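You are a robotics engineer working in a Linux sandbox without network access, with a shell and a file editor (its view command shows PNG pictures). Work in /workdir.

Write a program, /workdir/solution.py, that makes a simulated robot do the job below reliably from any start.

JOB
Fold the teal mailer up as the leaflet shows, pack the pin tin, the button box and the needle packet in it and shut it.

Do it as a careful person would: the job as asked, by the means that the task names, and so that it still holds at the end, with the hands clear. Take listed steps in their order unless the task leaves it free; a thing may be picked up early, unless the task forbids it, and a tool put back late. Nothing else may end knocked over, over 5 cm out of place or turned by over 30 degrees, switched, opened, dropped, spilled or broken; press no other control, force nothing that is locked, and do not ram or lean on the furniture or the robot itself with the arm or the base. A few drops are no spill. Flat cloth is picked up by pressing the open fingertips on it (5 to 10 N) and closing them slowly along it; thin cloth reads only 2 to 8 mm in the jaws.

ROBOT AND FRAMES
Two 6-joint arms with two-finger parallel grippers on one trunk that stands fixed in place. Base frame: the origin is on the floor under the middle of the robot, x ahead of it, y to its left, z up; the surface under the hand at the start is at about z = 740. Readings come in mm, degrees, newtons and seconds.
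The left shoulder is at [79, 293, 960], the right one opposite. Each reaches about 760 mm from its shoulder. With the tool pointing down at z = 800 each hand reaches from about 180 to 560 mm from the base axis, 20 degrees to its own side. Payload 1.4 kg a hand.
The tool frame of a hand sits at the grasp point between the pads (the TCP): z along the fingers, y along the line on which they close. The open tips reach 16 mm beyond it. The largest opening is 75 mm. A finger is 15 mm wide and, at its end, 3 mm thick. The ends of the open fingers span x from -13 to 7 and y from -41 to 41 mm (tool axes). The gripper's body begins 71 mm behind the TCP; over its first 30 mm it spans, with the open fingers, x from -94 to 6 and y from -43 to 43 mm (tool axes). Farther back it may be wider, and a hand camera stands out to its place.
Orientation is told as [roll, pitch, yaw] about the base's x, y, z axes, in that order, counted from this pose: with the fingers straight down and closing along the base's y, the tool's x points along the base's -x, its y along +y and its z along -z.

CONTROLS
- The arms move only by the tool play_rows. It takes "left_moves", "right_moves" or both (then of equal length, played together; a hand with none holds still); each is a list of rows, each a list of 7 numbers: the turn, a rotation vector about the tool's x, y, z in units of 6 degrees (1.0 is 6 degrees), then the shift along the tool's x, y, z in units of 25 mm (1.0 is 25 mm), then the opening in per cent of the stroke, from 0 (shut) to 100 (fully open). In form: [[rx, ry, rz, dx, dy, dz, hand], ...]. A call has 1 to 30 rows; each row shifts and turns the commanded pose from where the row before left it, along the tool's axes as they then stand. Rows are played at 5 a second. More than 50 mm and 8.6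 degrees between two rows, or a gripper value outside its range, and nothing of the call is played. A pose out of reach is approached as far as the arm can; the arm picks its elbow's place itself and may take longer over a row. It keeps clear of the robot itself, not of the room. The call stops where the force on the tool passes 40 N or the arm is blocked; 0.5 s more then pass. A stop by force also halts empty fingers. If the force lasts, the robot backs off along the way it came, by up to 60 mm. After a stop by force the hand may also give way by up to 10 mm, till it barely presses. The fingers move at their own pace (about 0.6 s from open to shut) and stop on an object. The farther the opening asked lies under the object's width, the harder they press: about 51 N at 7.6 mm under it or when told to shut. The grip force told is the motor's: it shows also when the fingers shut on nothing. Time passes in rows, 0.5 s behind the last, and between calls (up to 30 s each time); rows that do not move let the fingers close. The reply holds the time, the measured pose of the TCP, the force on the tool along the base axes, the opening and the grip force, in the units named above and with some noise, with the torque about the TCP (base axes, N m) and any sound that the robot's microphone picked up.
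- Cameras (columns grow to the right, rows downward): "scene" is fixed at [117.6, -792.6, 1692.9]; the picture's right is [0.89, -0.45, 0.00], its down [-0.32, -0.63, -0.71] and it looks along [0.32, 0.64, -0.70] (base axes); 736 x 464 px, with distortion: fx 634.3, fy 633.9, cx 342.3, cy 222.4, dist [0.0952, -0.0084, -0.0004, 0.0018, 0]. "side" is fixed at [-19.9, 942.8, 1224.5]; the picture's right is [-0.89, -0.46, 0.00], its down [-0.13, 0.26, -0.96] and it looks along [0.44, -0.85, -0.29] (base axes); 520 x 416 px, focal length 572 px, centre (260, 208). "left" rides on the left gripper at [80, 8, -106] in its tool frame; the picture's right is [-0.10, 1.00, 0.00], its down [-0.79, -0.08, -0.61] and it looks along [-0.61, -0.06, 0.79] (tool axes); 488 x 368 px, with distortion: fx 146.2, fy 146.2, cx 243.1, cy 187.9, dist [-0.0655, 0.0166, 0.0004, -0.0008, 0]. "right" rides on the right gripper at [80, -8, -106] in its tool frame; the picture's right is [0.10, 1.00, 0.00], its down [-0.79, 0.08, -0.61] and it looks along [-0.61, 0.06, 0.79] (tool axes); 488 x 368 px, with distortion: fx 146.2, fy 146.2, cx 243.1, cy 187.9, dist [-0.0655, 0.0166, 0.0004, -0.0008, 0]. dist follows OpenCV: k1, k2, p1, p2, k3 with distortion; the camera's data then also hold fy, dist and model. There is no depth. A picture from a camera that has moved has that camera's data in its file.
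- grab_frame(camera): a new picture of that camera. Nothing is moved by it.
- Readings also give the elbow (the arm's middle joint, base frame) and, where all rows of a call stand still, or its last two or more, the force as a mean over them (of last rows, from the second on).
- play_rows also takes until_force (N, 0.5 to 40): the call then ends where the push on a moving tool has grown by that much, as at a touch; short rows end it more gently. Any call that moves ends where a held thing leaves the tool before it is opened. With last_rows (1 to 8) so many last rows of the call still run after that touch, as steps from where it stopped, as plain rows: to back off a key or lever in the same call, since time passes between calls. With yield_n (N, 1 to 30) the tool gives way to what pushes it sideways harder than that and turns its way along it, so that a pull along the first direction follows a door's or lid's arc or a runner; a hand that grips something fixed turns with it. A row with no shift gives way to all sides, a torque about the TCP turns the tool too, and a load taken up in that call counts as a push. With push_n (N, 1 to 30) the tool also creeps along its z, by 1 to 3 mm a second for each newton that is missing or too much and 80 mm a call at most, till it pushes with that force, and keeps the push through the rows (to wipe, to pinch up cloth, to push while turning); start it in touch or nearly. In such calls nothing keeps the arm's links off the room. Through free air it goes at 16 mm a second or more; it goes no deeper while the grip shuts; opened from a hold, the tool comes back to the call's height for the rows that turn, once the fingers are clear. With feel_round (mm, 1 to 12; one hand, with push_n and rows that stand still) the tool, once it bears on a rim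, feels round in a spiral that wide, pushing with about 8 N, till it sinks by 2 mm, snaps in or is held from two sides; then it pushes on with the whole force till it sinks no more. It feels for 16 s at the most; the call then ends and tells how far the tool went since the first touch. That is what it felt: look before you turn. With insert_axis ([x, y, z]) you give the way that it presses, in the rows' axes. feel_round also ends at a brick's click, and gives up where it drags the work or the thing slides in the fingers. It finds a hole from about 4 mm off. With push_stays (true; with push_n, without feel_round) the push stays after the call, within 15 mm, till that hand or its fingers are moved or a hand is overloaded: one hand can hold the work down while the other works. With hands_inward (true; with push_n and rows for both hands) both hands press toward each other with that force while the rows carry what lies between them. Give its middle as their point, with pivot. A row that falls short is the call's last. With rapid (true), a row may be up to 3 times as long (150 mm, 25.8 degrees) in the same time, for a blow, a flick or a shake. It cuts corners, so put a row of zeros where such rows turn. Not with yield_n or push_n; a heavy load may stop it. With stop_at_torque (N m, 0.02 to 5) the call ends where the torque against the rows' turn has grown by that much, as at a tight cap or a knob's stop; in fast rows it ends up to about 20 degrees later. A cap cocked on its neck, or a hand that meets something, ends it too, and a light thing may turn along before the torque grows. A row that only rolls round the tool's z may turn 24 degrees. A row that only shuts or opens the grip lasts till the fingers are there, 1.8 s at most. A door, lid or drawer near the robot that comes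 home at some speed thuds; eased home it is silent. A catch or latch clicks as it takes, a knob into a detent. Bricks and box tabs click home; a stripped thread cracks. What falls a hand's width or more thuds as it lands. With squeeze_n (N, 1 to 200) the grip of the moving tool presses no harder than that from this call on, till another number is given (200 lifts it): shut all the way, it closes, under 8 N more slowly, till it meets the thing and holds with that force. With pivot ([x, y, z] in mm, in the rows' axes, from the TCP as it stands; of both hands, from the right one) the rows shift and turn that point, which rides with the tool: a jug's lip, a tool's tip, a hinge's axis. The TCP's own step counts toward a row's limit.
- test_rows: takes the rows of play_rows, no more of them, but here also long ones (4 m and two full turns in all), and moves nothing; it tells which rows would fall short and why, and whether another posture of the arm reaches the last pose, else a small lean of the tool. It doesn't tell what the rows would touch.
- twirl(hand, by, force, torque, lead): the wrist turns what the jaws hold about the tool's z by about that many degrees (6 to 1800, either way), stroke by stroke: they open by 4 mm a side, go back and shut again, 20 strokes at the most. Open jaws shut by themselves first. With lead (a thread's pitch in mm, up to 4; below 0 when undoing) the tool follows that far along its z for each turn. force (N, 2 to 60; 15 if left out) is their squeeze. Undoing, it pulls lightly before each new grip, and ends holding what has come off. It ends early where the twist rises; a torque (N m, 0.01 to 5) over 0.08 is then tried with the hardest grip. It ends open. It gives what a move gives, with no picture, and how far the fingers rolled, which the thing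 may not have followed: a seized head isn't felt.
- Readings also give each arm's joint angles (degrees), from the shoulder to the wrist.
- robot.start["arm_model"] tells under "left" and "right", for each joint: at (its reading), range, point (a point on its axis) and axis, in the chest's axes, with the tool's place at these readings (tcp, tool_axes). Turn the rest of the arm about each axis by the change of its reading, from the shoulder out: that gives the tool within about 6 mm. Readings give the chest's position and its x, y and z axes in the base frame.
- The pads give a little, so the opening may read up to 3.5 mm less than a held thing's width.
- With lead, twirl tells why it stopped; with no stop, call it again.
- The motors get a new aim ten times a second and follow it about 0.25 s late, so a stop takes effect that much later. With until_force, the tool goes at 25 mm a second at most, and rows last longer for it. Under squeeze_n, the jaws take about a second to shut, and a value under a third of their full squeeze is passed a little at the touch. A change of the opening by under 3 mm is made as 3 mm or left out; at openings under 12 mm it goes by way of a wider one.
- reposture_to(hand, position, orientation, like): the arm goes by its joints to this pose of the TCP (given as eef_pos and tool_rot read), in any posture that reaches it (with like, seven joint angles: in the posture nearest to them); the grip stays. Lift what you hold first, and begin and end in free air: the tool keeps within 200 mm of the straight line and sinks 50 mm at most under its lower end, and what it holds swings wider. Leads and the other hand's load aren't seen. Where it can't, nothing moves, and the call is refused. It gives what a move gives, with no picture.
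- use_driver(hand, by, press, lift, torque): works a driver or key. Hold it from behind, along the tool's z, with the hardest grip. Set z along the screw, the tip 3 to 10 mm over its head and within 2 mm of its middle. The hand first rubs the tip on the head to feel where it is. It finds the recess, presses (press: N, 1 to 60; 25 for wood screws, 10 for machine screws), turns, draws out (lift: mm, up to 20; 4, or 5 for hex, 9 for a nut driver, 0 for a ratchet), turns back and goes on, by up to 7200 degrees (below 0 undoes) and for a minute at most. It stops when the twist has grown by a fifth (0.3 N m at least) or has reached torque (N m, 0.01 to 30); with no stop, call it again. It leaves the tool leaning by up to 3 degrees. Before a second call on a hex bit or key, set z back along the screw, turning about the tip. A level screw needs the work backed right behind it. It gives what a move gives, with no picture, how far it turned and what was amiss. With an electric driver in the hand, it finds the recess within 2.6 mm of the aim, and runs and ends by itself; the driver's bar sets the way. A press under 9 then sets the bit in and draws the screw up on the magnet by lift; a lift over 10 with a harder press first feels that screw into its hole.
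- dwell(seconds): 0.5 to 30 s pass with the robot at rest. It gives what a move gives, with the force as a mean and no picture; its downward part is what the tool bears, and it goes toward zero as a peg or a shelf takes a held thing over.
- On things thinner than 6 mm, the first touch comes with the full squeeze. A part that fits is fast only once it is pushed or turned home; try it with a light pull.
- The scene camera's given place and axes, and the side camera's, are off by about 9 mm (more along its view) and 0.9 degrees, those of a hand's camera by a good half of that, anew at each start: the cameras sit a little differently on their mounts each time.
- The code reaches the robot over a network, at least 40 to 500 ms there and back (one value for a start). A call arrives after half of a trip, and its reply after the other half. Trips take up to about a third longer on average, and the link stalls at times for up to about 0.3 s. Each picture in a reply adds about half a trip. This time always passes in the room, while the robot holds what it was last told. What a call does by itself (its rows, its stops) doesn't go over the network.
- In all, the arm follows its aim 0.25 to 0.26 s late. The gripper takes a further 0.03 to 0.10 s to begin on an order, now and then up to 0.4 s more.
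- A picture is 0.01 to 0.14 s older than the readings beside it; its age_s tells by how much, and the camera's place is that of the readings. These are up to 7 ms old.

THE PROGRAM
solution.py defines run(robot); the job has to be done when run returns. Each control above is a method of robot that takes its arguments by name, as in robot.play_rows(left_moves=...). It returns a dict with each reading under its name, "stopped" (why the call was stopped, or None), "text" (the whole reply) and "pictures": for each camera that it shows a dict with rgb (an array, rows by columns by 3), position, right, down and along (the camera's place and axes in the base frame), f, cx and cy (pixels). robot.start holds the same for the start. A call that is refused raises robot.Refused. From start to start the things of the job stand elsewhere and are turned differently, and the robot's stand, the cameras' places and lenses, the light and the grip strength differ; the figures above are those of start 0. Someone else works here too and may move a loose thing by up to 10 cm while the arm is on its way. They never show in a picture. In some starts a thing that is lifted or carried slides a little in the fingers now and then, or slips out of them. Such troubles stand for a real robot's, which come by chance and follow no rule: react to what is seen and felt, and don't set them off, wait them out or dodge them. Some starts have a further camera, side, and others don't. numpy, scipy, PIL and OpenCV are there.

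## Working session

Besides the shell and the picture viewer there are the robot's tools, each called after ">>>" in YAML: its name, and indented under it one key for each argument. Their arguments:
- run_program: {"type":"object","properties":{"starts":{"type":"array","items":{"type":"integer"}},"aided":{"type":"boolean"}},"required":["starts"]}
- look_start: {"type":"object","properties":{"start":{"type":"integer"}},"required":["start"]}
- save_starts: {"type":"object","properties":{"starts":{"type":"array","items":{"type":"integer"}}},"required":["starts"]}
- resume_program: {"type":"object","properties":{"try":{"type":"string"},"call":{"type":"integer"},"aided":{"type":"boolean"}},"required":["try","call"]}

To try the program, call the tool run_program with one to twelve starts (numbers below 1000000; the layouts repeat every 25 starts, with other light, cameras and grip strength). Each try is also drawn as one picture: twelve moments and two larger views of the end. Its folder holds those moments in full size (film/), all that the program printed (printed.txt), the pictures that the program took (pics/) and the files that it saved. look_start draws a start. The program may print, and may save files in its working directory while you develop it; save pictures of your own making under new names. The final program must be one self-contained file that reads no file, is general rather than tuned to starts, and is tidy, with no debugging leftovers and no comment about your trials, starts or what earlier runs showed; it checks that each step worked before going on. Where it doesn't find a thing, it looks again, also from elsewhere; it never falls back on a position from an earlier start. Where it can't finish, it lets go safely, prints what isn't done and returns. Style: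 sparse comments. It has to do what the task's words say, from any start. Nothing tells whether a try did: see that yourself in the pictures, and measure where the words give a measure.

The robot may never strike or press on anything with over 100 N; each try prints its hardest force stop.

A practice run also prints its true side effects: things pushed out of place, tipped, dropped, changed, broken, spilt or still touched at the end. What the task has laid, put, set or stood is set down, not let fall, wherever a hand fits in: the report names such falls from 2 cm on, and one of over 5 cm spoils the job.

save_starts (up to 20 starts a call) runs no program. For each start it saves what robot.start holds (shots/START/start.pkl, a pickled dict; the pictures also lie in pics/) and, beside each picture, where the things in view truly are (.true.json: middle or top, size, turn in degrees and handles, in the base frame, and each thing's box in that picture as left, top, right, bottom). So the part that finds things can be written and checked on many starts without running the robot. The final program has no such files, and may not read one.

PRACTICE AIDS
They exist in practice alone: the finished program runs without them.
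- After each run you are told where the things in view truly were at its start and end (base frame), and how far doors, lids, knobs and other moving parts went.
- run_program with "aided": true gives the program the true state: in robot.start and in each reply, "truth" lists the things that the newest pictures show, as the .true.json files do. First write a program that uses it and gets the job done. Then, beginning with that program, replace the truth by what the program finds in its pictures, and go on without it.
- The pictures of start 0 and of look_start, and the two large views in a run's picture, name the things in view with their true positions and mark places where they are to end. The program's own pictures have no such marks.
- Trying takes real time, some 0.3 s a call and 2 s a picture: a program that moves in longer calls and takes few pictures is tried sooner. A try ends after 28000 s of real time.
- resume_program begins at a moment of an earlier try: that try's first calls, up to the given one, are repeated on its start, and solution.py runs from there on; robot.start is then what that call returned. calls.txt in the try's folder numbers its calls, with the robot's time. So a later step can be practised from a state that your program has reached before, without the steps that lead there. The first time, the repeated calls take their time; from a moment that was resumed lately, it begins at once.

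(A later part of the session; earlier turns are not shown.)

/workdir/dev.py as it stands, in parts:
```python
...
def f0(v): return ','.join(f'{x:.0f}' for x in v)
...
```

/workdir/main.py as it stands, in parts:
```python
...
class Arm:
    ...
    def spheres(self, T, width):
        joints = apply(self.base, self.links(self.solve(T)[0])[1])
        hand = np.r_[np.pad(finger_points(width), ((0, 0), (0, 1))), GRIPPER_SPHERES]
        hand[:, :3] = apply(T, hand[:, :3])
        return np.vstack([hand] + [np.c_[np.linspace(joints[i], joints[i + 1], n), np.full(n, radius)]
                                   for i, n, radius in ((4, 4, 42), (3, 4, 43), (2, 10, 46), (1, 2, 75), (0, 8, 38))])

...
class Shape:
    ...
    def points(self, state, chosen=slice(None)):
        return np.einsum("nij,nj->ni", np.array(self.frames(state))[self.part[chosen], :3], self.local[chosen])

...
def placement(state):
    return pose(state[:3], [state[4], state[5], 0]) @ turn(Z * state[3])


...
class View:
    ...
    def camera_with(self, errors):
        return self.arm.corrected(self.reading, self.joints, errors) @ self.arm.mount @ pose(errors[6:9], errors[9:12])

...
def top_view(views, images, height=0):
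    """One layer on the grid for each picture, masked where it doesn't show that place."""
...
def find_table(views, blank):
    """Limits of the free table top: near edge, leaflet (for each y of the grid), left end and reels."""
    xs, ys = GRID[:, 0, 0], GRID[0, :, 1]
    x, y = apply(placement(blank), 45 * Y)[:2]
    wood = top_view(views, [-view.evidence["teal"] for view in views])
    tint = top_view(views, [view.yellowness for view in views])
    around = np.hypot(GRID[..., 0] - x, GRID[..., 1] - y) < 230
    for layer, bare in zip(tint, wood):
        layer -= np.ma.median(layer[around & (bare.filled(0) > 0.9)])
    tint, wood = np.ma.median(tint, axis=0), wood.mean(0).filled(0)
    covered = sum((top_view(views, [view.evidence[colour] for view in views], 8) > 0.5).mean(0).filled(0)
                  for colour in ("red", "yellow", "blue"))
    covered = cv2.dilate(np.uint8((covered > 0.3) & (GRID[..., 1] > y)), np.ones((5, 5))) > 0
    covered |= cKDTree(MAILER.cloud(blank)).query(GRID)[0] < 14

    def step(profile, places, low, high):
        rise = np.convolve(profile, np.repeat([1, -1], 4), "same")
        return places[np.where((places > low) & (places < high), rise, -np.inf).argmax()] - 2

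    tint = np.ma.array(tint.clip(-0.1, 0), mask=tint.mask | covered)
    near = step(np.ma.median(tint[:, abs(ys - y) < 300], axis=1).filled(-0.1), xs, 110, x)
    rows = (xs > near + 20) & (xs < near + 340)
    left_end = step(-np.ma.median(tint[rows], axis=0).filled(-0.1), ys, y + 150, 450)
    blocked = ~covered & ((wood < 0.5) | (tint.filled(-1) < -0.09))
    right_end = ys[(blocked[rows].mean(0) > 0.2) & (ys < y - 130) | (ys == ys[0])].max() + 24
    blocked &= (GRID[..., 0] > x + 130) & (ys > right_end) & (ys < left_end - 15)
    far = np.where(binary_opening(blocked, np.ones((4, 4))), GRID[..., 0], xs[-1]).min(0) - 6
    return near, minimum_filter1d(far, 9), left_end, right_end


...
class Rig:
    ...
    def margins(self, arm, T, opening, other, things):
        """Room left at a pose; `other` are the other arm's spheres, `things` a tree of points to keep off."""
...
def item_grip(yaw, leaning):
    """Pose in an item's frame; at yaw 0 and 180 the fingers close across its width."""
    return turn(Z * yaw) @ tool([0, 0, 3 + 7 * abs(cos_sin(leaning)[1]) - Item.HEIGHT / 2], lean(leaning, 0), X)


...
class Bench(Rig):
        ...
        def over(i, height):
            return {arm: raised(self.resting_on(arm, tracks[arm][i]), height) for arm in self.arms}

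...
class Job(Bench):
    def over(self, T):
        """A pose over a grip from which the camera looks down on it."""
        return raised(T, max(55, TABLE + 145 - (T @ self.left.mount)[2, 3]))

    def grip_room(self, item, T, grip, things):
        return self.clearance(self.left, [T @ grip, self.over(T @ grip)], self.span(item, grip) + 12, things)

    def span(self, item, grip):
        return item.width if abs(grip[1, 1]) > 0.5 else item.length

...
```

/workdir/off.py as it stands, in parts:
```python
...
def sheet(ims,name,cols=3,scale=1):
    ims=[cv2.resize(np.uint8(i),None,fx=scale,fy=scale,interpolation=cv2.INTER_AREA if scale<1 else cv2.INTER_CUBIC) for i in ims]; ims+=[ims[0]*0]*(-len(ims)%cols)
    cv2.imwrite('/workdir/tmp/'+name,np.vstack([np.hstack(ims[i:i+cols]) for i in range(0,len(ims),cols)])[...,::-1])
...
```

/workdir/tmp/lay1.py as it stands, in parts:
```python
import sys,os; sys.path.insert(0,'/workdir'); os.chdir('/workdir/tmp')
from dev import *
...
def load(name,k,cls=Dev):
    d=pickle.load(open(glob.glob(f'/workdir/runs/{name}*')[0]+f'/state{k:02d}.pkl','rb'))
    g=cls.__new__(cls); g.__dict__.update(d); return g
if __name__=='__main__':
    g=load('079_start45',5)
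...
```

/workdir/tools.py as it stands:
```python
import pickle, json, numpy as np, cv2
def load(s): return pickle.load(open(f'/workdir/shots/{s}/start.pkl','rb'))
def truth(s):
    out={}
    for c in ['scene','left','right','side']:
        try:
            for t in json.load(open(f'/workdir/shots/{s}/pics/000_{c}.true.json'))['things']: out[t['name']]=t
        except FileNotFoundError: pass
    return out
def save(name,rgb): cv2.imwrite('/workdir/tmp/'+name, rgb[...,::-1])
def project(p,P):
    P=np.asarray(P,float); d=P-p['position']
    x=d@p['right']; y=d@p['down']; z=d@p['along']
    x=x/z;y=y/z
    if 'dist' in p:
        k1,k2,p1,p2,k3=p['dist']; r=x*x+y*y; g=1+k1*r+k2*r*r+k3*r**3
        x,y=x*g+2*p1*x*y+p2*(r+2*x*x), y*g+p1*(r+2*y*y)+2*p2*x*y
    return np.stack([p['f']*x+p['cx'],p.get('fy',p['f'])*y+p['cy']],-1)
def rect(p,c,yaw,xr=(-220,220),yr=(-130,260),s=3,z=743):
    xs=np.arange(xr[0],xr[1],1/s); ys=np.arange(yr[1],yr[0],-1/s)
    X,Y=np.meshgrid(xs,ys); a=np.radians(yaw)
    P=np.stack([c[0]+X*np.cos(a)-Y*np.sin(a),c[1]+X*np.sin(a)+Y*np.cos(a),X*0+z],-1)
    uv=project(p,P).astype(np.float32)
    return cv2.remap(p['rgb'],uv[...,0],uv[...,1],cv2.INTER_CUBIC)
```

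>>> run_program:
  starts: [108,109,114,121]
  aided: true

```text
start 108: the program ran to its end; ended at 167 s after 62 calls; force stops 0; side effects: none; picture: runs/081_start108/film.png
truly, at the start (base frame, mm): teal mailer middle [470.0, -118.0, 741.0], turned 152.0 degrees; pin tin middle [471.0, 161.0, 748.0], turned 65.0 degrees; teal mailer inside top [468.0, -121.0, 743.0], turned 152.0 degrees; button box middle [434.0, 274.0, 748.0], turned -117.0 degrees; needle packet middle [710.0, 260.0, 748.0], turned 23.0 degrees; teal mailer right back ear middle [352.0, -137.0, 741.0], turned to 0.0 degrees (shut 90.0, open 0.0); teal mailer right wall top middle [349.0, -53.0, 741.0], turned to -0.0 degrees (shut 90.0, open 0.0); teal mailer right inner wall middle [323.0, -39.0, 741.0], turned to -0.0 degrees (shut 90.0, open 0.0); teal mailer right outer wall middle [376.0, -68.0, 741.0], turned to -0.0 degrees (shut 90.0, open 0.0); teal mailer right lid wing middle [324.0, -206.0, 741.0], turned to 0.0 degrees (shut 90.0, open 0.0); teal mailer right front ear middle [420.0, -9.0, 741.0], turned to -0.0 degrees (shut 90.0, open 0.0); teal mailer back wall middle [435.0, -183.0, 741.0], turned to -0.0 degrees (shut 90.0, open 0.0); teal mailer lid middle [401.0, -247.0, 741.0], turned to -0.0 degrees (shut 90.0, open 0.0); teal mailer front wall middle [505.0, -53.0, 741.0], turned to 0.0 degrees (shut 90.0, open 0.0); teal mailer tuck flap middle [369.0, -307.0, 741.0], turned to -0.0 degrees (shut 90.0, open 0.0); teal mailer left back ear middle [519.0, -226.0, 741.0], turned to 0.0 degrees (shut 90.0, open 0.0)
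truly, at the end (base frame, mm): teal mailer middle [470.0, -118.0, 741.0], turned 152.0 degrees; pin tin middle [507.0, 290.0, 748.0], turned -180.0 degrees; teal mailer inside top [468.0, -121.0, 743.0], turned 152.0 degrees; button box middle [434.0, 274.0, 748.0], turned -117.0 degrees; needle packet middle [710.0, 260.0, 748.0], turned 23.0 degrees; teal mailer tuck flap middle [369.0, -307.0, 741.0], turned to -0.0 degrees (shut 90.0, open 0.0); teal mailer lid middle [401.0, -247.0, 741.0], turned to -0.0 degrees (shut 90.0, open 0.0); teal mailer right lid wing middle [324.0, -206.0, 741.0], turned to 0.0 degrees (shut 90.0, open 0.0); ribbon reel middle [454.0, -395.0, 778.0], turned 0.0 degrees; teal mailer left lid wing middle [477.0, -288.0, 741.0], turned to 0.0 degrees (shut 90.0, open 0.0); teal mailer back wall middle [435.0, -183.0, 741.0], turned to -0.0 degrees (shut 90.0, open 0.0); ribbon reel middle [508.0, -395.0, 778.0], turned 0.0 degrees; teal mailer right back ear middle [352.0, -137.0, 741.0], turned to 0.0 degrees (shut 90.0, open 0.0); teal mailer left back ear middle [519.0, -226.0, 741.0], turned to 0.0 degrees (shut 90.0, open 0.0); ribbon reel middle [562.0, -395.0, 778.0], turned 0.0 degrees; teal mailer right outer wall middle [376.0, -68.0, 741.0], turned to -0.0 degrees (shut 90.0, open 0.0)
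truly, parts that move: teal mailer right back ear turns from 90 (shut) to 0 (open) degrees: 0 at the start, 0 to 0 on the way, 0 at the end; teal mailer right wall top turns from 90 (shut) to 0 (open) degrees: -0 at the start, -0 to -0 on the way, -0 at the end; teal mailer right inner wall turns from 90 (shut) to 0 (open) degrees: -0 at the start, -0 to -0 on the way, -0 at the end; teal mailer right outer wall turns from 90 (shut) to 0 (open) degrees: -0 at the start, -0 to -0 on the way, -0 at the end; teal mailer right lid wing turns from 90 (shut) to 0 (open) degrees: 0 at the start, 0 to 0 on the way, 0 at the end; teal mailer right front ear turns from 90 (shut) to 0 (open) degrees: -0 at the start, -0 to -0 on the way, -0 at the end; teal mailer back wall turns from 90 (shut) to 0 (open) degrees: -0 at the start, -0 to -0 on the way, -0 at the end; teal mailer lid turns from 90 (shut) to 0 (open) degrees: -0 at the start, -0 to -0 on the way, -0 at the end

start 109: the program ran to its end; ended at 1240 s after 506 calls; force stops 0; side effects: none; picture: runs/081_start109/film.png
truly, at the start (base frame, mm): teal mailer middle [365.0, -244.0, 741.0], turned 118.0 degrees; pin tin middle [501.0, 20.0, 748.0], turned -77.0 degrees; teal mailer inside top [361.0, -246.0, 743.0], turned 118.0 degrees; button box middle [406.0, -28.0, 748.0], turned 75.0 degrees; needle packet middle [312.0, 29.0, 748.0], turned 97.0 degrees; teal mailer back wall middle [299.0, -278.0, 741.0], turned to -0.0 degrees (shut 90.0, open 0.0); teal mailer right back ear middle [257.0, -193.0, 741.0], turned to 0.0 degrees (shut 90.0, open 0.0); teal mailer right outer wall middle [316.0, -150.0, 741.0], turned to -0.0 degrees (shut 90.0, open 0.0); teal mailer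 front wall middle [430.0, -210.0, 741.0], turned to 0.0 degrees (shut 90.0, open 0.0); teal mailer right wall top middle [301.0, -123.0, 741.0], turned to -0.0 degrees (shut 90.0, open 0.0); teal mailer lid middle [235.0, -312.0, 741.0], turned to -0.0 degrees (shut 90.0, open 0.0); teal mailer right front ear middle [385.0, -126.0, 741.0], turned to -0.0 degrees (shut 90.0, open 0.0); teal mailer right lid wing middle [195.0, -235.0, 741.0], turned to 0.0 degrees (shut 90.0, open 0.0); teal mailer left back ear middle [345.0, -361.0, 741.0], turned to 0.0 degrees (shut 90.0, open 0.0); teal mailer left outer wall middle [414.0, -338.0, 741.0], turned to -0.0 degrees (shut 90.0, open 0.0); teal mailer right inner wall middle [287.0, -96.0, 741.0], turned to -0.0 degrees (shut 90.0, open 0.0)
truly, at the end (base frame, mm): teal mailer middle [400.0, -60.0, 741.0], turned 99.0 degrees; pin tin middle [424.0, -89.0, 751.0], turned -82.0 degrees; teal mailer inside top [396.0, -61.0, 743.0], turned 99.0 degrees; button box middle [417.0, -33.0, 751.0], turned 98.0 degrees; needle packet middle [375.0, -62.0, 751.0], turned 100.0 degrees; ribbon reel middle [358.0, -545.0, 778.0], turned 0.0 degrees; ribbon reel middle [304.0, -545.0, 778.0], turned 0.0 degrees; ribbon reel middle [412.0, -545.0, 778.0], turned 0.0 degrees; teal mailer right wall top middle [389.0, 14.0, 796.0], turned to 92.1 degrees (shut 90.0, open 0.0); reel holder middle [412.0, -545.0, 747.0], turned 0.0 degrees; ribbon reel middle [466.0, -545.0, 778.0], turned 0.0 degrees; teal mailer right outer wall middle [388.0, 17.0, 769.0], turned to 89.5 degrees (shut 90.0, open 0.0); teal mailer right back ear middle [363.0, 10.0, 767.0], turned to 89.4 degrees (shut 90.0, open 0.0); teal mailer right inner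 wall middle [389.0, 10.0, 770.0], turned to 87.1 degrees (shut 90.0, open 0.0); teal mailer right lid wing middle [389.0, 4.0, 775.0], turned to 93.5 degrees (shut 90.0, open 0.0); teal mailer right front ear middle [415.0, 18.0, 768.0], turned to 89.4 degrees (shut 90.0, open 0.0)
truly, parts that move: teal mailer back wall turns from 90 (shut) to 0 (open) degrees: -0 at the start, -0.1 to 153.2 on the way, 91.4 at the end; teal mailer right back ear turns from 90 (shut) to 0 (open) degrees: 0 at the start, -53.2 to 150.7 on the way, 89.4 at the end; teal mailer right outer wall turns from 90 (shut) to 0 (open) degrees: -0 at the start, -0.1 to 90.5 on the way, 89.5 at the end; teal mailer front wall turns from 90 (shut) to 0 (open) degrees: 0 at the start, 0 to 145.7 on the way, 89.1 at the end; teal mailer right wall top turns from 90 (shut) to 0 (open) degrees: -0 at the start, -0 to 98.7 on the way, 92.1 at the end; teal mailer lid turns from 90 (shut) to 0 (open) degrees: -0 at the start, -92.6 to 91.5 on the way, 90.9 at the end; teal mailer right front ear turns from 90 (shut) to 0 (open) degrees: -0 at the start, -26.4 to 153.6 on the way, 89.4 at the end; teal mailer right lid wing turns from 90 (shut) to 0 (open) degrees: 0 at the start, 0 to 157.5 on the way, 93.5 at the end

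start 114: the program ran to its end; ended at 1321 s after 518 calls; force stops 0; side effects: none; picture: runs/081_start114/film.png
truly, at the start (base frame, mm): teal mailer middle [503.0, -93.0, 741.0], turned 42.0 degrees; pin tin middle [673.0, 245.0, 748.0], turned 175.0 degrees; teal mailer inside top [500.0, -90.0, 743.0], turned 42.0 degrees; button box middle [468.0, 155.0, 748.0], turned 175.0 degrees; needle packet middle [606.0, 157.0, 748.0], turned -99.0 degrees; teal mailer left lid wing middle [341.0, -41.0, 741.0], turned to 0.0 degrees (shut 90.0, open 0.0); teal mailer left back ear middle [384.0, -102.0, 741.0], turned to 0.0 degrees (shut 90.0, open 0.0); teal mailer left wall top middle [401.0, -184.0, 741.0], turned to -0.0 degrees (shut 90.0, open 0.0); teal mailer left outer wall middle [424.0, -163.0, 741.0], turned to -0.0 degrees (shut 90.0, open 0.0); teal mailer left inner wall middle [378.0, -203.0, 741.0], turned to -0.0 degrees (shut 90.0, open 0.0); teal mailer lid middle [405.0, 17.0, 741.0], turned to -0.0 degrees (shut 90.0, open 0.0); teal mailer back wall middle [453.0, -37.0, 741.0], turned to -0.0 degrees (shut 90.0, open 0.0); teal mailer tuck flap middle [360.0, 68.0, 741.0], turned to -0.0 degrees (shut 90.0, open 0.0); teal mailer left front ear middle [480.0, -210.0, 741.0], turned to -0.0 degrees (shut 90.0, open 0.0); teal mailer right lid wing middle [470.0, 75.0, 741.0], turned to 0.0 degrees (shut 90.0, open 0.0); teal mailer right back ear middle [525.0, 25.0, 741.0], turned to 0.0 degrees (shut 90.0, open 0.0)
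truly, at the end (base frame, mm): teal mailer middle [428.0, 14.0, 741.0], turned 100.0 degrees; pin tin middle [453.0, -14.0, 751.0], turned 99.0 degrees; teal mailer inside top [424.0, 13.0, 743.0], turned 100.0 degrees; button box middle [445.0, 42.0, 751.0], turned 99.0 degrees; needle packet middle [403.0, 11.0, 751.0], turned 100.0 degrees; ribbon reel middle [404.0, -445.0, 778.0], turned 0.0 degrees; ribbon reel middle [458.0, -445.0, 778.0], turned 0.0 degrees; teal mailer right wall top middle [416.0, 88.0, 796.0], turned to 93.1 degrees (shut 90.0, open 0.0); ribbon reel middle [512.0, -445.0, 778.0], turned 0.0 degrees; teal mailer right outer wall middle [415.0, 91.0, 769.0], turned to 89.5 degrees (shut 90.0, open 0.0); teal mailer right back ear middle [390.0, 83.0, 767.0], turned to 89.4 degrees (shut 90.0, open 0.0); teal mailer right lid wing middle [420.0, 79.0, 786.0], turned to 93.3 degrees (shut 90.0, open 0.0); teal mailer right inner wall middle [416.0, 84.0, 769.0], turned to 86.2 degrees (shut 90.0, open 0.0); teal mailer right front ear middle [442.0, 92.0, 768.0], turned to 89.4 degrees (shut 90.0, open 0.0); reel holder middle [512.0, -445.0, 747.0], turned 0.0 degrees; ribbon reel middle [566.0, -445.0, 778.0], turned 0.0 degrees
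truly, parts that move: teal mailer left lid wing turns from 90 (shut) to 0 (open) degrees: 0 at the start, -1.1 to 158.1 on the way, 93.9 at the end; teal mailer left back ear turns from 90 (shut) to 0 (open) degrees: 0 at the start, -62.4 to 155.5 on the way, 89.4 at the end; teal mailer left wall top turns from 90 (shut) to 0 (open) degrees: -0 at the start, -0.6 to 99 on the way, 91.3 at the end; teal mailer left outer wall turns from 90 (shut) to 0 (open) degrees: -0 at the start, -0.1 to 90.5 on the way, 89.5 at the end; teal mailer left inner wall turns from 90 (shut) to 0 (open) degrees: -0 at the start, -0 to 110.1 on the way, 87.9 at the end; teal mailer lid turns from 90 (shut) to 0 (open) degrees: -0 at the start, -95.3 to 91.5 on the way, 77.1 at the end; teal mailer back wall turns from 90 (shut) to 0 (open) degrees: -0 at the start, -0.2 to 155.9 on the way, 91.2 at the end; teal mailer tuck flap turns from 90 (shut) to 0 (open) degrees: -0 at the start, -18.7 to 141.1 on the way, 100 at the end

start 121: the program ran to its end; ended at 1373 s after 547 calls; force stops 0; side effects: none; picture: runs/081_start121/film.png
truly, at the start (base frame, mm): teal mailer middle [273.0, -124.0, 741.0], turned -98.0 degrees; pin tin middle [339.0, 127.0, 748.0], turned 3.0 degrees; teal mailer inside top [277.0, -124.0, 743.0], turned -98.0 degrees; button box middle [434.0, 53.0, 748.0], turned -173.0 degrees; needle packet middle [441.0, 133.0, 748.0], turned -112.0 degrees; teal mailer right back ear middle [331.0, -228.0, 741.0], turned to 0.0 degrees (shut 90.0, open 0.0); teal mailer back wall middle [346.0, -134.0, 741.0], turned to -0.0 degrees (shut 90.0, open 0.0); teal mailer right lid wing middle [406.0, -231.0, 741.0], turned to 0.0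 degrees (shut 90.0, open 0.0); teal mailer right outer wall middle [258.0, -229.0, 741.0], turned to -0.0 degrees (shut 90.0, open 0.0); teal mailer lid middle [418.0, -145.0, 741.0], turned to -0.0 degrees (shut 90.0, open 0.0); teal mailer right wall top middle [253.0, -259.0, 741.0], turned to -0.0 degrees (shut 90.0, open 0.0); teal mailer right inner wall middle [249.0, -289.0, 741.0], turned to -0.0 degrees (shut 90.0, open 0.0); teal mailer tuck flap middle [486.0, -155.0, 741.0], turned to -0.0 degrees (shut 90.0, open 0.0); teal mailer right front ear middle [188.0, -207.0, 741.0], turned to -0.0 degrees (shut 90.0, open 0.0); teal mailer left back ear middle [358.0, -40.0, 741.0], turned to 0.0 degrees (shut 90.0, open 0.0); teal mailer left lid wing middle [430.0, -59.0, 741.0], turned to 0.0 degrees (shut 90.0, open 0.0)
truly, at the end (base frame, mm): teal mailer middle [405.0, -32.0, 741.0], turned 99.0 degrees; pin tin middle [427.0, -58.0, 751.0], turned -80.0 degrees; teal mailer inside top [401.0, -33.0, 743.0], turned 99.0 degrees; button box middle [420.0, 0.0, 751.0], turned -82.0 degrees; needle packet middle [378.0, -36.0, 751.0], turned -82.0 degrees; ribbon reel middle [362.0, -495.0, 778.0], turned 0.0 degrees; ribbon reel middle [308.0, -495.0, 778.0], turned 0.0 degrees; ribbon reel middle [416.0, -495.0, 778.0], turned 0.0 degrees; ribbon reel middle [254.0, -495.0, 778.0], turned 0.0 degrees; reel holder middle [362.0, -495.0, 747.0], turned 0.0 degrees; ribbon reel middle [470.0, -495.0, 778.0], turned 0.0 degrees; teal mailer right wall top middle [393.0, 42.0, 796.0], turned to 92.3 degrees (shut 90.0, open 0.0); teal mailer right outer wall middle [393.0, 46.0, 769.0], turned to 89.5 degrees (shut 90.0, open 0.0); teal mailer right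 lid wing middle [398.0, 33.0, 788.0], turned to 94.1 degrees (shut 90.0, open 0.0); teal mailer right back ear middle [367.0, 38.0, 767.0], turned to 89.4 degrees (shut 90.0, open 0.0); teal mailer right inner wall middle [394.0, 38.0, 770.0], turned to 86.9 degrees (shut 90.0, open 0.0)
truly, parts that move: teal mailer right back ear turns from 90 (shut) to 0 (open) degrees: 0 at the start, -46.7 to 149.9 on the way, 89.4 at the end; teal mailer back wall turns from 90 (shut) to 0 (open) degrees: -0 at the start, -0.1 to 151.4 on the way, 91.2 at the end; teal mailer right lid wing turns from 90 (shut) to 0 (open) degrees: 0 at the start, -0.8 to 158.5 on the way, 94.1 at the end; teal mailer right outer wall turns from 90 (shut) to 0 (open) degrees: -0 at the start, -0 to 90.6 on the way, 89.5 at the end; teal mailer lid turns from 90 (shut) to 0 (open) degrees: -0 at the start, -95.6 to 91.5 on the way, 74.9 at the end; teal mailer right wall top turns from 90 (shut) to 0 (open) degrees: -0 at the start, -0 to 97.2 on the way, 92.3 at the end; teal mailer right inner wall turns from 90 (shut) to 0 (open) degrees: -0 at the start, -0 to 111.5 on the way, 86.9 at the end; teal mailer tuck flap turns from 90 (shut) to 0 (open) degrees: -0 at the start, -19 to 142.7 on the way, 101.3 at the end
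```

```bash
cd /workdir; cat runs/081_start108/log.txt | cut -c1-250; for s in 109 114 121; do echo == $s; grep -E "STOP|!!" runs/081_start$s/log.txt | cut -c1-250; sed -n '/^\[19\]/,$p' runs/081_start$s/log.txt | cut -c1-200; done; tail -42 runs/081_start114/trace.txt | cut -c1-180
```

```text
[0] find the mailer t=0 call=0 F1
  survey | 469,-119,152 err -0.5,-0.6,-0.3 | table | 346,804,330,-352 | 471,160,64 err 0.3,-1.1,-1 z748 tilt0 | 435,276,63 err 1.3,1.6,-0 z748 tilt0 | 713,263,23 err 3.3,3.2,0 z748 tilt0
[1] put the pin tin aside t=94 call=31 F4
  pick pin 470,159,64 err -0.6,-2.3,-1 z748 tilt1 w 33.2
[2] put the button box aside t=129 call=42 F3
[3] put the needle packet aside t=129 call=42 F0
!! Could not put the needle packet aside: no place for the needle packet.
!! Could not put the needle packet aside: no place for the needle packet.
!! Could not put the needle packet aside: no place for the needle packet.
!! Could not put the needle packet aside: no place for the needle packet.
!! Not done: put the needle packet aside; lay the blank out; fold the back wall; fold the front wall; fold the right front ear; fold the right back ear; fold the left back ear; fold the left front ear; roll and lock the left side wall; roll and lock 
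== 109
!! Could not shut the lid: test.
!! The mailer is folded, packed and shut.
[19] fold the tuck t=1072 call=445 F12
  carry r 390,-70,107
  look l #59 384,-73,107 err -0.4,-1.1,0.4 mv 7
  look l #60 384,-75,108 err 0.5,-2.7,1.1 mv 2 lid -44 tuck 85
[20] shut the lid t=1121 call=463 F15
  FAULT shut
  look l #61 399,-64,101 err 0.6,-1.7,0.3 mv 19 lid 24/21 tuck 82/83
!! Could not shut the lid: test.
  look l #62 400,-60,101 err 2.2,1.7,0.4 mv 4
  look l #63 399,-60,99 err -0.9,-0.1,0.1 mv 1 lid 92/91 tuck 88/89
!! The mailer is folded, packed and shut.
== 114
!! Could not shut the lid: test.
!! The mailer is folded, packed and shut.
[19] fold the tuck t=1150 call=458 F13
  carry r 415,11,107
  look l #58 418,9,107 err 0.6,1.4,1.4 mv 3
  look l #59 416,4,106 err -0.3,-3.6,-0.7 mv 5 lid -44 tuck 82
[20] shut the lid t=1201 call=475 F13
  FAULT shut
  look l #60 423,12,100 err -0.3,-2.0,0.4 mv 10 lid 28/26 tuck 82/84
!! Could not shut the lid: test.
  look l #61 423,14,100 err -0.5,0.0,0.4 mv 2
  look l #62 426,12,100 err -0.6,-0.7,1.1 mv 4 lid 82/91 tuck 90/89
!! The mailer is folded, packed and shut.
== 121
!! Could not shut the lid: test.
!! The mailer is folded, packed and shut.
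[19] fold the tuck t=1196 call=487 F11
  carry r 391,-38,105
  look l #62 382,-42,107 err -3.8,0.8,0.7 mv 10
  look l #63 387,-43,107 err 0.8,-0.6,0.7 mv 5 lid -46 tuck 87/85
[20] shut the lid t=1245 call=504 F12
  FAULT shut
  look l #64 399,-34,101 err 0.0,-0.6,0.1 mv 15 lid 24/22 tuck 83/86
!! Could not shut the lid: test.
  look l #65 398,-33,101 err -1.0,-0.1,0.1 mv 1
  look l #66 401,-33,99 err -2.7,-0.9,0.7 mv 3 lid 87/91 tuck 85/89
!! The mailer is folded, packed and shut.
473 fold_tuck:1838 l 37,59,167 d0,-2,-3 F1,2,-1 w22.1
474 travel:821 l 52,-49,198 d-3,-3,1 F2,0,-1 w22.1
476 travel:821 l 34,100,174 d1,1,-3 F-0,0,1 w71.4 r -23,-46,33 d10,-7,12 F-2,-0,11 w2.6
477 shut:1867 l 34,99,143 d2,0,-3 F0,-0,1 w71.4
478 shut:1868 l 11,70,118 d1,-1,-1 F2,-0,1 w71.4
479 shut:1870 l 11,26,143 d1,2,-1 F1,2,-1 w71.7 lid=-6
480 shut:1872 l 8,26,127 d-2,-8,4 F3,-1,3 w33.3 lid=10 tuck=116
481 let_go:1348 r -21,-47,37 d2,-2,2 F0,2,-2 w2.6
482 let_go:1349 l 8,28,127 d-2,-7,3 F1,-0,3 w33.3 r -22,-50,38 d1,-4,3 F1,-2,-1 w29.4 wtop-=92 box3,1,-1,0
483 let_go:1350 r -95,-48,118 d-2,-3,3 F0,2,-1 w29.4 wtop+=93
484 travel:821 r -288,172,164 d-2,-1,0 F-2,-3,-0 w29.4
485 shut:1875 l 9,-24,74 d-1,-1,3 F1,3,2 w27.2 r -285,173,164 d0,0,0 F-1,-1,0 w29.4 lid=70 tuck=119
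486 shut:1876 l 35,-11,160 d-0,1,-0 F-1,-1,-1 w72.3 lid=26 tuck=84 box7,-10,-6,0
487 shut:1876
488 travel:821 l 16,-19,203 d-1,0,2 F1,0,-2 w72.3
490 withdraw:1892 l 12,-9,202 d1,0,-1 F-1,-1,0 w72.3 r -308,151,164 d0,0,0 F-0,1,0 w29.4
491 travel:821 l 284,45,164 d1,3,0 F-0,-0,0 w72.3
492 withdraw:1892 l 283,41,163 d0,-1,-1 F-1,2,0 w72.3 r -307,152,163 d0,1,-0 F1,-0,-0 w43.5
493 travel:821
494 travel:821 l -25,-7,192 d-3,2,0 F2,3,-1 w72.3 r -309,150,163 d-1,-1,-1 F1,2,-0 w43.5
496 travel:821 l 281,45,164 d0,2,1 F-0,-2,0 w72.3 r -311,150,163 d-1,-1,-1 F0,1,0 w43.5
497 travel:821 l 280,44,164 d-1,1,1 F-1,0,0 w72.3 r -8,74,74 d-2,3,-2 F1,-0,1 w0.0
498 shut:1859 r -6,63,26 d-0,-1,0 F-0,1,1 w0.0
499 shut:1860 r -6,49,27 d-0,-2,1 F0,2,1 w0.0 box0,-3,-0,0
500 travel:821 l 39,5,190 d-1,1,1 F-0,-0,-1 w72.3
501 shut:1867 l 40,5,158 d-0,1,-1 F1,0,0 w72.3
502 shut:1868 l 9,-5,127 d-1,1,-0 F2,1,1 w72.3
503 shut:1870 l 10,-15,125 d0,-2,0 F1,1,-0 w72.3
504 shut:1872 l 7,-4,117 d-3,-10,4 F1,-1,2 w30.7 lid=33 tuck=110
505 shut:1875 l 8,-30,74 d-2,-6,2 F-0,2,2 w27.2 lid=72 tuck=114
506 shut:1876 l 8,-34,78 d-2,5,4 F-0,-2,3 w54.7 lid=67 tuck=104
507 shut:1877 l 7,-43,59 d-3,2,3 F1,2,3 w54.7 lid=91 tuck=89 box-2,-4,-1,0
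508 shut:1879 l 8,-41,54 d-20,-7,17 F1,-2,14 w54.7
509 shut:1880 l 8,-45,130 d-2,-1,4 F-0,2,0 w54.7
510 shut:1881
511 travel:821 l 17,44,176 d-2,2,-1 F-1,-1,0 w54.7
513 withdraw:1892 l 18,47,177 d-1,-0,0 F1,0,0 w68.8 r -4,53,26 d-1,-2,0 F-0,-0,0 w0.0
514 travel:821 l 284,49,164 d1,1,1 F-0,-2,0 w68.8
515 withdraw:1892 l 283,49,164 d0,2,1 F1,-0,1 w68.8 r -5,50,28 d-1,-3,1 F1,0,1 w0.0 lid=88 tuck=92
516 withdraw:1895 r -39,61,47 d-1,-2,1 F0,-2,-2 w0.0 lid=77 tuck=100
517 withdraw:1895 r -47,61,104 d-1,-4,3 F0,-0,-1 w0.0
518 travel:821 r -310,149,161 d-2,-4,-3 F0,2,1 w0.0
```

```bash
cd /workdir && cat > tmp/p108.py <<'EOF'
import sys; sys.path.insert(0,'/workdir/tmp')
from lay1 import *
g=load('081_start108',3); it=g.items[2]; print([f0(i.state[[0,1,3]]) for i in g.items],g.near,g.left_end); print(dict(zip(GRID[0,200:280:4,1],g.far[200:280:4])))
things,start=g.things(it),placement(it.state)
for yaw in (0,90,180,270):
    for l in (10,22,35,47,55):
        grip=item_grip(yaw,l); o=g.right.spheres(g.right.pose,75)
        print(yaw,l,np.round(np.min([g.margins(g.left,T,g.span(it,grip)+12,o,things) for T in (start@grip,g.over(start@grip))],0)))
slots = [np.array([x, g.left_end - y, TABLE + it.HEIGHT / 2, yaw, 0, 0]) for y in (42, 90) for x in np.arange(max(g.near + 45, 270), 610, 15) for yaw in (0, 90, 180, 270)]
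for st in slots:
    d=things.query(it.points(st))[0].min()
    if d>14: print(f0(st[[0,1,3]]),round(d),[round(g.grip_room(it,placement(st),gr,things)) for gr in PACKING_GRIPS+[item_grip(y,l) for y in (0,180) for l in (35,47)]])
EOF
python3 tmp/p108.py
```

```text
['511,288,180', '435,276,63', '713,263,23'] 346.0 330.0
{np.float64(40.0): np.float64(690.0), np.float64(56.0): np.float64(686.0), np.float64(72.0): np.float64(682.0), np.float64(88.0): np.float64(682.0), np.float64(104.0): np.float64(678.0), np.float64(120.0): np.float64(678.0), np.float64(136.0): np.float64(678.0), np.float64(152.0): np.float64(678.0), np.float64(168.0): np.float64(686.0), np.float64(184.0): np.float64(706.0), np.float64(200.0): np.float64(602.0), np.float64(216.0): np.float64(602.0), np.float64(232.0): np.float64(602.0), np.float64(248.0): np.float64(602.0), np.float64(264.0): np.float64(746.0), np.float64(280.0): np.float64(746.0), np.float64(296.0): np.float64(698.0), np.float64(312.0): np.float64(698.0), np.float64(328.0): np.float64(698.0), np.float64(344.0): np.float64(950.0)}
0 10 [-125.  545.   48.  402.   23.  513.  108. -437.]
0 22 [-139.  553.   48.  389.   22.  522.   inf -590.]
0 35 [-160.  562.   48.  375.   21.  525.   inf -760.]
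0 47 [-174.  571.   48.  364.   19.  526.   inf -904.]
0 55 [-177.  577.   44.  358.    4.  526.   69. -989.]
90 10 [-172.  519.   48.  419.   23.  511.   inf -356.]
90 22 [-160.  536.   48.  421.   22.  525.  117. -287.]
90 35 [-145.  557.   48.  421.   21.  527.  110. -233.]
90 47 [ -72.  577.   48.  421.   19.  528.  103. -191.]
90 55 [ -72.  590.   48.  420.    4.  528.   98. -165.]
180 10 [-171.  558.   48.  421.   23.  517.   inf -354.]
180 22 [-153.  550.   48.  421.   22.  509.   94. -210.]
180 35 [-130.  542.   48.  421.   21.  497.   73.  -70.]
180 47 [-121.  527.   48.  381.   19.  476.   61.   79.]
180 55 [-120.  519.   48.  356.    4.  467.   58.  123.]
270 10 [-115.  505.   48.  408.   23.  520.  110. -359.]
270 22 [-154.  486.   48.  400.   22.  506.   inf -437.]
270 35 [-166.  471.   48.  388.   21.  490.   inf -551.]
270 47 [-174.  464.   48.  376.   19.  478.   inf -679.]
270 55 [-179.  462.   46.  367.    4.  472.   inf -764.]
571,288,90 19 [10, 4, 9, -12, -7, -51]
571,288,270 19 [4, 10, -7, -51, 9, -12]
586,288,0 16 [-292, -16, -463, -602, 10, 4]
586,288,90 34 [2, -9, 10, -62, -33, -90]
586,288,180 16 [-16, -292, 10, 4, -463, -602]
586,288,270 34 [-9, 2, -33, -90, 10, -62]
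601,288,0 31 [-337, -31, -508, -647, -5, 1]
601,288,90 49 [-17, -35, -60, -104, -76, -130]
601,288,180 31 [-31, -337, -5, 1, -508, -647]
601,288,270 49 [-35, -17, -76, -130, -60, -104]
496,240,0 18 [-163, 9, -194, -335, 9, 9]
496,240,180 18 [9, -163, 9, 9, -194, -335]
511,240,0 18 [-164, 9, -239, -380, 8, 7]
511,240,180 18 [9, -164, 8, 7, -239, -380]
526,240,0 18 [-164, 9, -283, -424, 8, 7]
526,240,180 18 [9, -164, 8, 7, -283, -424]
541,240,0 18 [-165, 9, -327, -468, 8, 7]
541,240,180 18 [9, -165, 8, 7, -327, -468]
556,240,0 18 [-198, 10, -372, -513, 8, 7]
556,240,180 18 [10, -198, 8, 7, -372, -513]
571,240,0 18 [-243, -1, -416, -557, 15, 3]
571,240,90 19 [10, -4, 10, 10, -33, -118]
571,240,180 18 [-1, -243, 15, 3, -416, -557]
571,240,270 19 [-4, 10, -33, -118, 10, 10]
586,240,0 24 [-287, -16, -460, -602, 10, 1]
586,240,90 34 [-5, -19, -5, -8, -74, -156]
586,240,180 24 [-16, -287, 10, 1, -460, -602]
586,240,270 34 [-19, -5, -74, -156, -5, -8]
601,240,0 36 [-332, -31, -505, -646, -5, 0]
601,240,90 49 [-20, -59, -38, -67, -116, -194]
601,240,180 36 [-31, -332, -5, 0, -505, -646]
601,240,270 49 [-59, -20, -116, -194, -38, -67]
```

View /workdir/runs/080_start108/pics/000_scene.png

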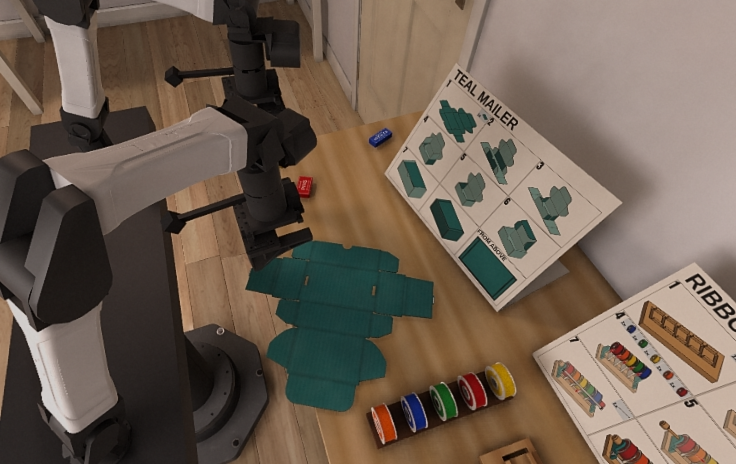

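```bash
cd /workdir && cat off.py; sed -n 1,60p tmp/t15.py
```

```text
import sys,os,glob,pickle; sys.path.insert(0,'/workdir'); os.chdir('/workdir/tmp')
from dev import *
import tools
def load(run):
    d=sorted(glob.glob(f'/workdir/runs/{run}*'))[0] if not os.path.isdir(str(run)) else run
    D=pickle.load(open(d+'/pics.pkl','rb')); st=tools.load(0); A={h:Arm(h,st) for h in('left','right')}; V=[]
    A['left'].other,A['right'].other=A['right'],A['left']
    for h in A: A[h].mount=D['mount'][h]; A[h].errors=np.r_[D['errors'][h],np.zeros(6)][:18]*(len(D['errors'][h])==18); A[h].base=A[h].base_with(A[h].errors)
    for p in D['pics']:
        a=A[p['h']]; a.reply=p['r']; v=View(a,p['p']); v.info=p; V.append(v)
    return A,V
def sheet(ims,name,cols=3,scale=1):
    ims=[cv2.resize(np.uint8(i),None,fx=scale,fy=scale,interpolation=cv2.INTER_AREA if scale<1 else cv2.INTER_CUBIC) for i in ims]; ims+=[ims[0]*0]*(-len(ims)%cols)
    cv2.imwrite('/workdir/tmp/'+name,np.vstack([np.hstack(ims[i:i+cols]) for i in range(0,len(ims),cols)])[...,::-1])
def draw(v,shape,state,col=(255,255,0),im=None,s=1):
    im=cv2.resize(np.uint8(v.rgb),None,fx=s,fy=s,interpolation=cv2.INTER_CUBIC) if im is None else im
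    m,px,ch=v.render(shape,state); px=(px+.5)*s-.5
    for i in ch: cv2.line(im,tuple(np.int32(px[i]*16)),tuple(np.int32(px[shape.next[i]]*16)),col,1,cv2.LINE_AA,4)
    return im

def survey(run):
    A,V=load(run); g=Job.__new__(Job); g.arms=g.left,g.right=[A['left'],A['right']]; g.box=None; g.sightings=[]; g.rests=0; g.settle=lambda:None
    for v in V: v.camera=v.camera_with(v.arm.errors); g.sight_blank(v)
    for a in g.arms: a.tip_in_camera=find_fingertips(a,[v for v in V if v.arm is a])
    g.box=calibrate(g.arms,g.sightings)
    for v in V: v.camera=v.camera_with(v.arm.errors)
    return g,V
def saved(n):
    box,V=pickle.load(open(f'/workdir/tmp/sv_start{n}.pkl','rb')); out=[]
    for v in V:
        v.arm.reply=v.info['r']; w=View(v.arm,v.lens); w.info=v.info; out.append(w)
    return box,out
import sys; sys.path.insert(0,'/workdir')
from off import *
TR={0:(300,230),1:(200,230),3:(350,180),5:(200,180),8:(350,330),14:(300,280),19:(250,180)}
items=[Item("pin tin", "red", 56, 34, (-29, -15)), Item("button box", "yellow", 52, 34, (30, -15)),Item("needle packet", "blue", 62, 26, (0, 23))]
for n in TR:
    box,V=saved(n); near,far,le,re_=find_table(V,box); print(n,near,le,re_,f0(np.interp(np.arange(-400,301,50),GRID[0,:,1],far)))
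    tab=(GRID[...,0]>near-20)&(GRID[...,1]>re_+20)&(GRID[...,1]<le+20)&(GRID[...,0]<far+30)
    for it in items:
        out=[]
        for Vs in (V,V[1:2],V[-1:]):
            s=find_item(it,Vs,tab); t=V[0].info['items'][it.name]
            out.append('none' if s is None else f'{s[0]-t[0]:.0f},{s[1]-t[1]:.0f},{wrap(s[3]-t[3],180):.0f} {it.fit.matched}/{it.fit.quality:.2f}')
        print('   ',it.colour,*out,sep=' | ',end='')
    print()
```

```bash
cd /workdir && cat > tmp/t40.py <<'EOF'
import sys; sys.path.insert(0,'/workdir')
from off import *
import inspect
def sv(run):
    A,V=load(run); n=next(i for i,v in enumerate(V+[None]) if v is None or v.info['call']>33)
    V=V[:14]; d=pickle.load(open(glob.glob(f'/workdir/runs/{run}*')[0]+'/state01.pkl','rb'))
    for h in A: A[h].errors=d[h].errors; A[h].base=d[h].base
    for v in V: v.camera=v.camera_with(v.arm.errors)
    return d['box'],V
if __name__=='__main__':
  ims=[]
  for run in sys.argv[1:]:
    box,V=sv(run)
    src=inspect.getsource(find_table).replace('return near, minimum','global L; L=locals(); return near, minimum'); ns=dict(vars(main)); exec(src,ns); near,far,le,re_=ns['find_table'](V,box); L=ns['L']
    rgb=np.stack([np.ma.median(top_view(V,[v.rgb[...,c] for v in V]),axis=0).filled(0) for c in range(3)],-1)
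    im=rgb.copy(); im[L['blocked']]=im[L['blocked']]*.4+(150,0,0); im[L['covered']]*=.6
    for j,f in enumerate(far): im[int(np.clip((f-60)/4,0,224)),j]=(255,255,0)
    ims+=[rgb[::-1,::-1],im[::-1,::-1]]
  sheet(ims,'t40.png',2,2)
EOF
python3 tmp/t40.py 081_start108 081_start114
```

```text
(no output)
```

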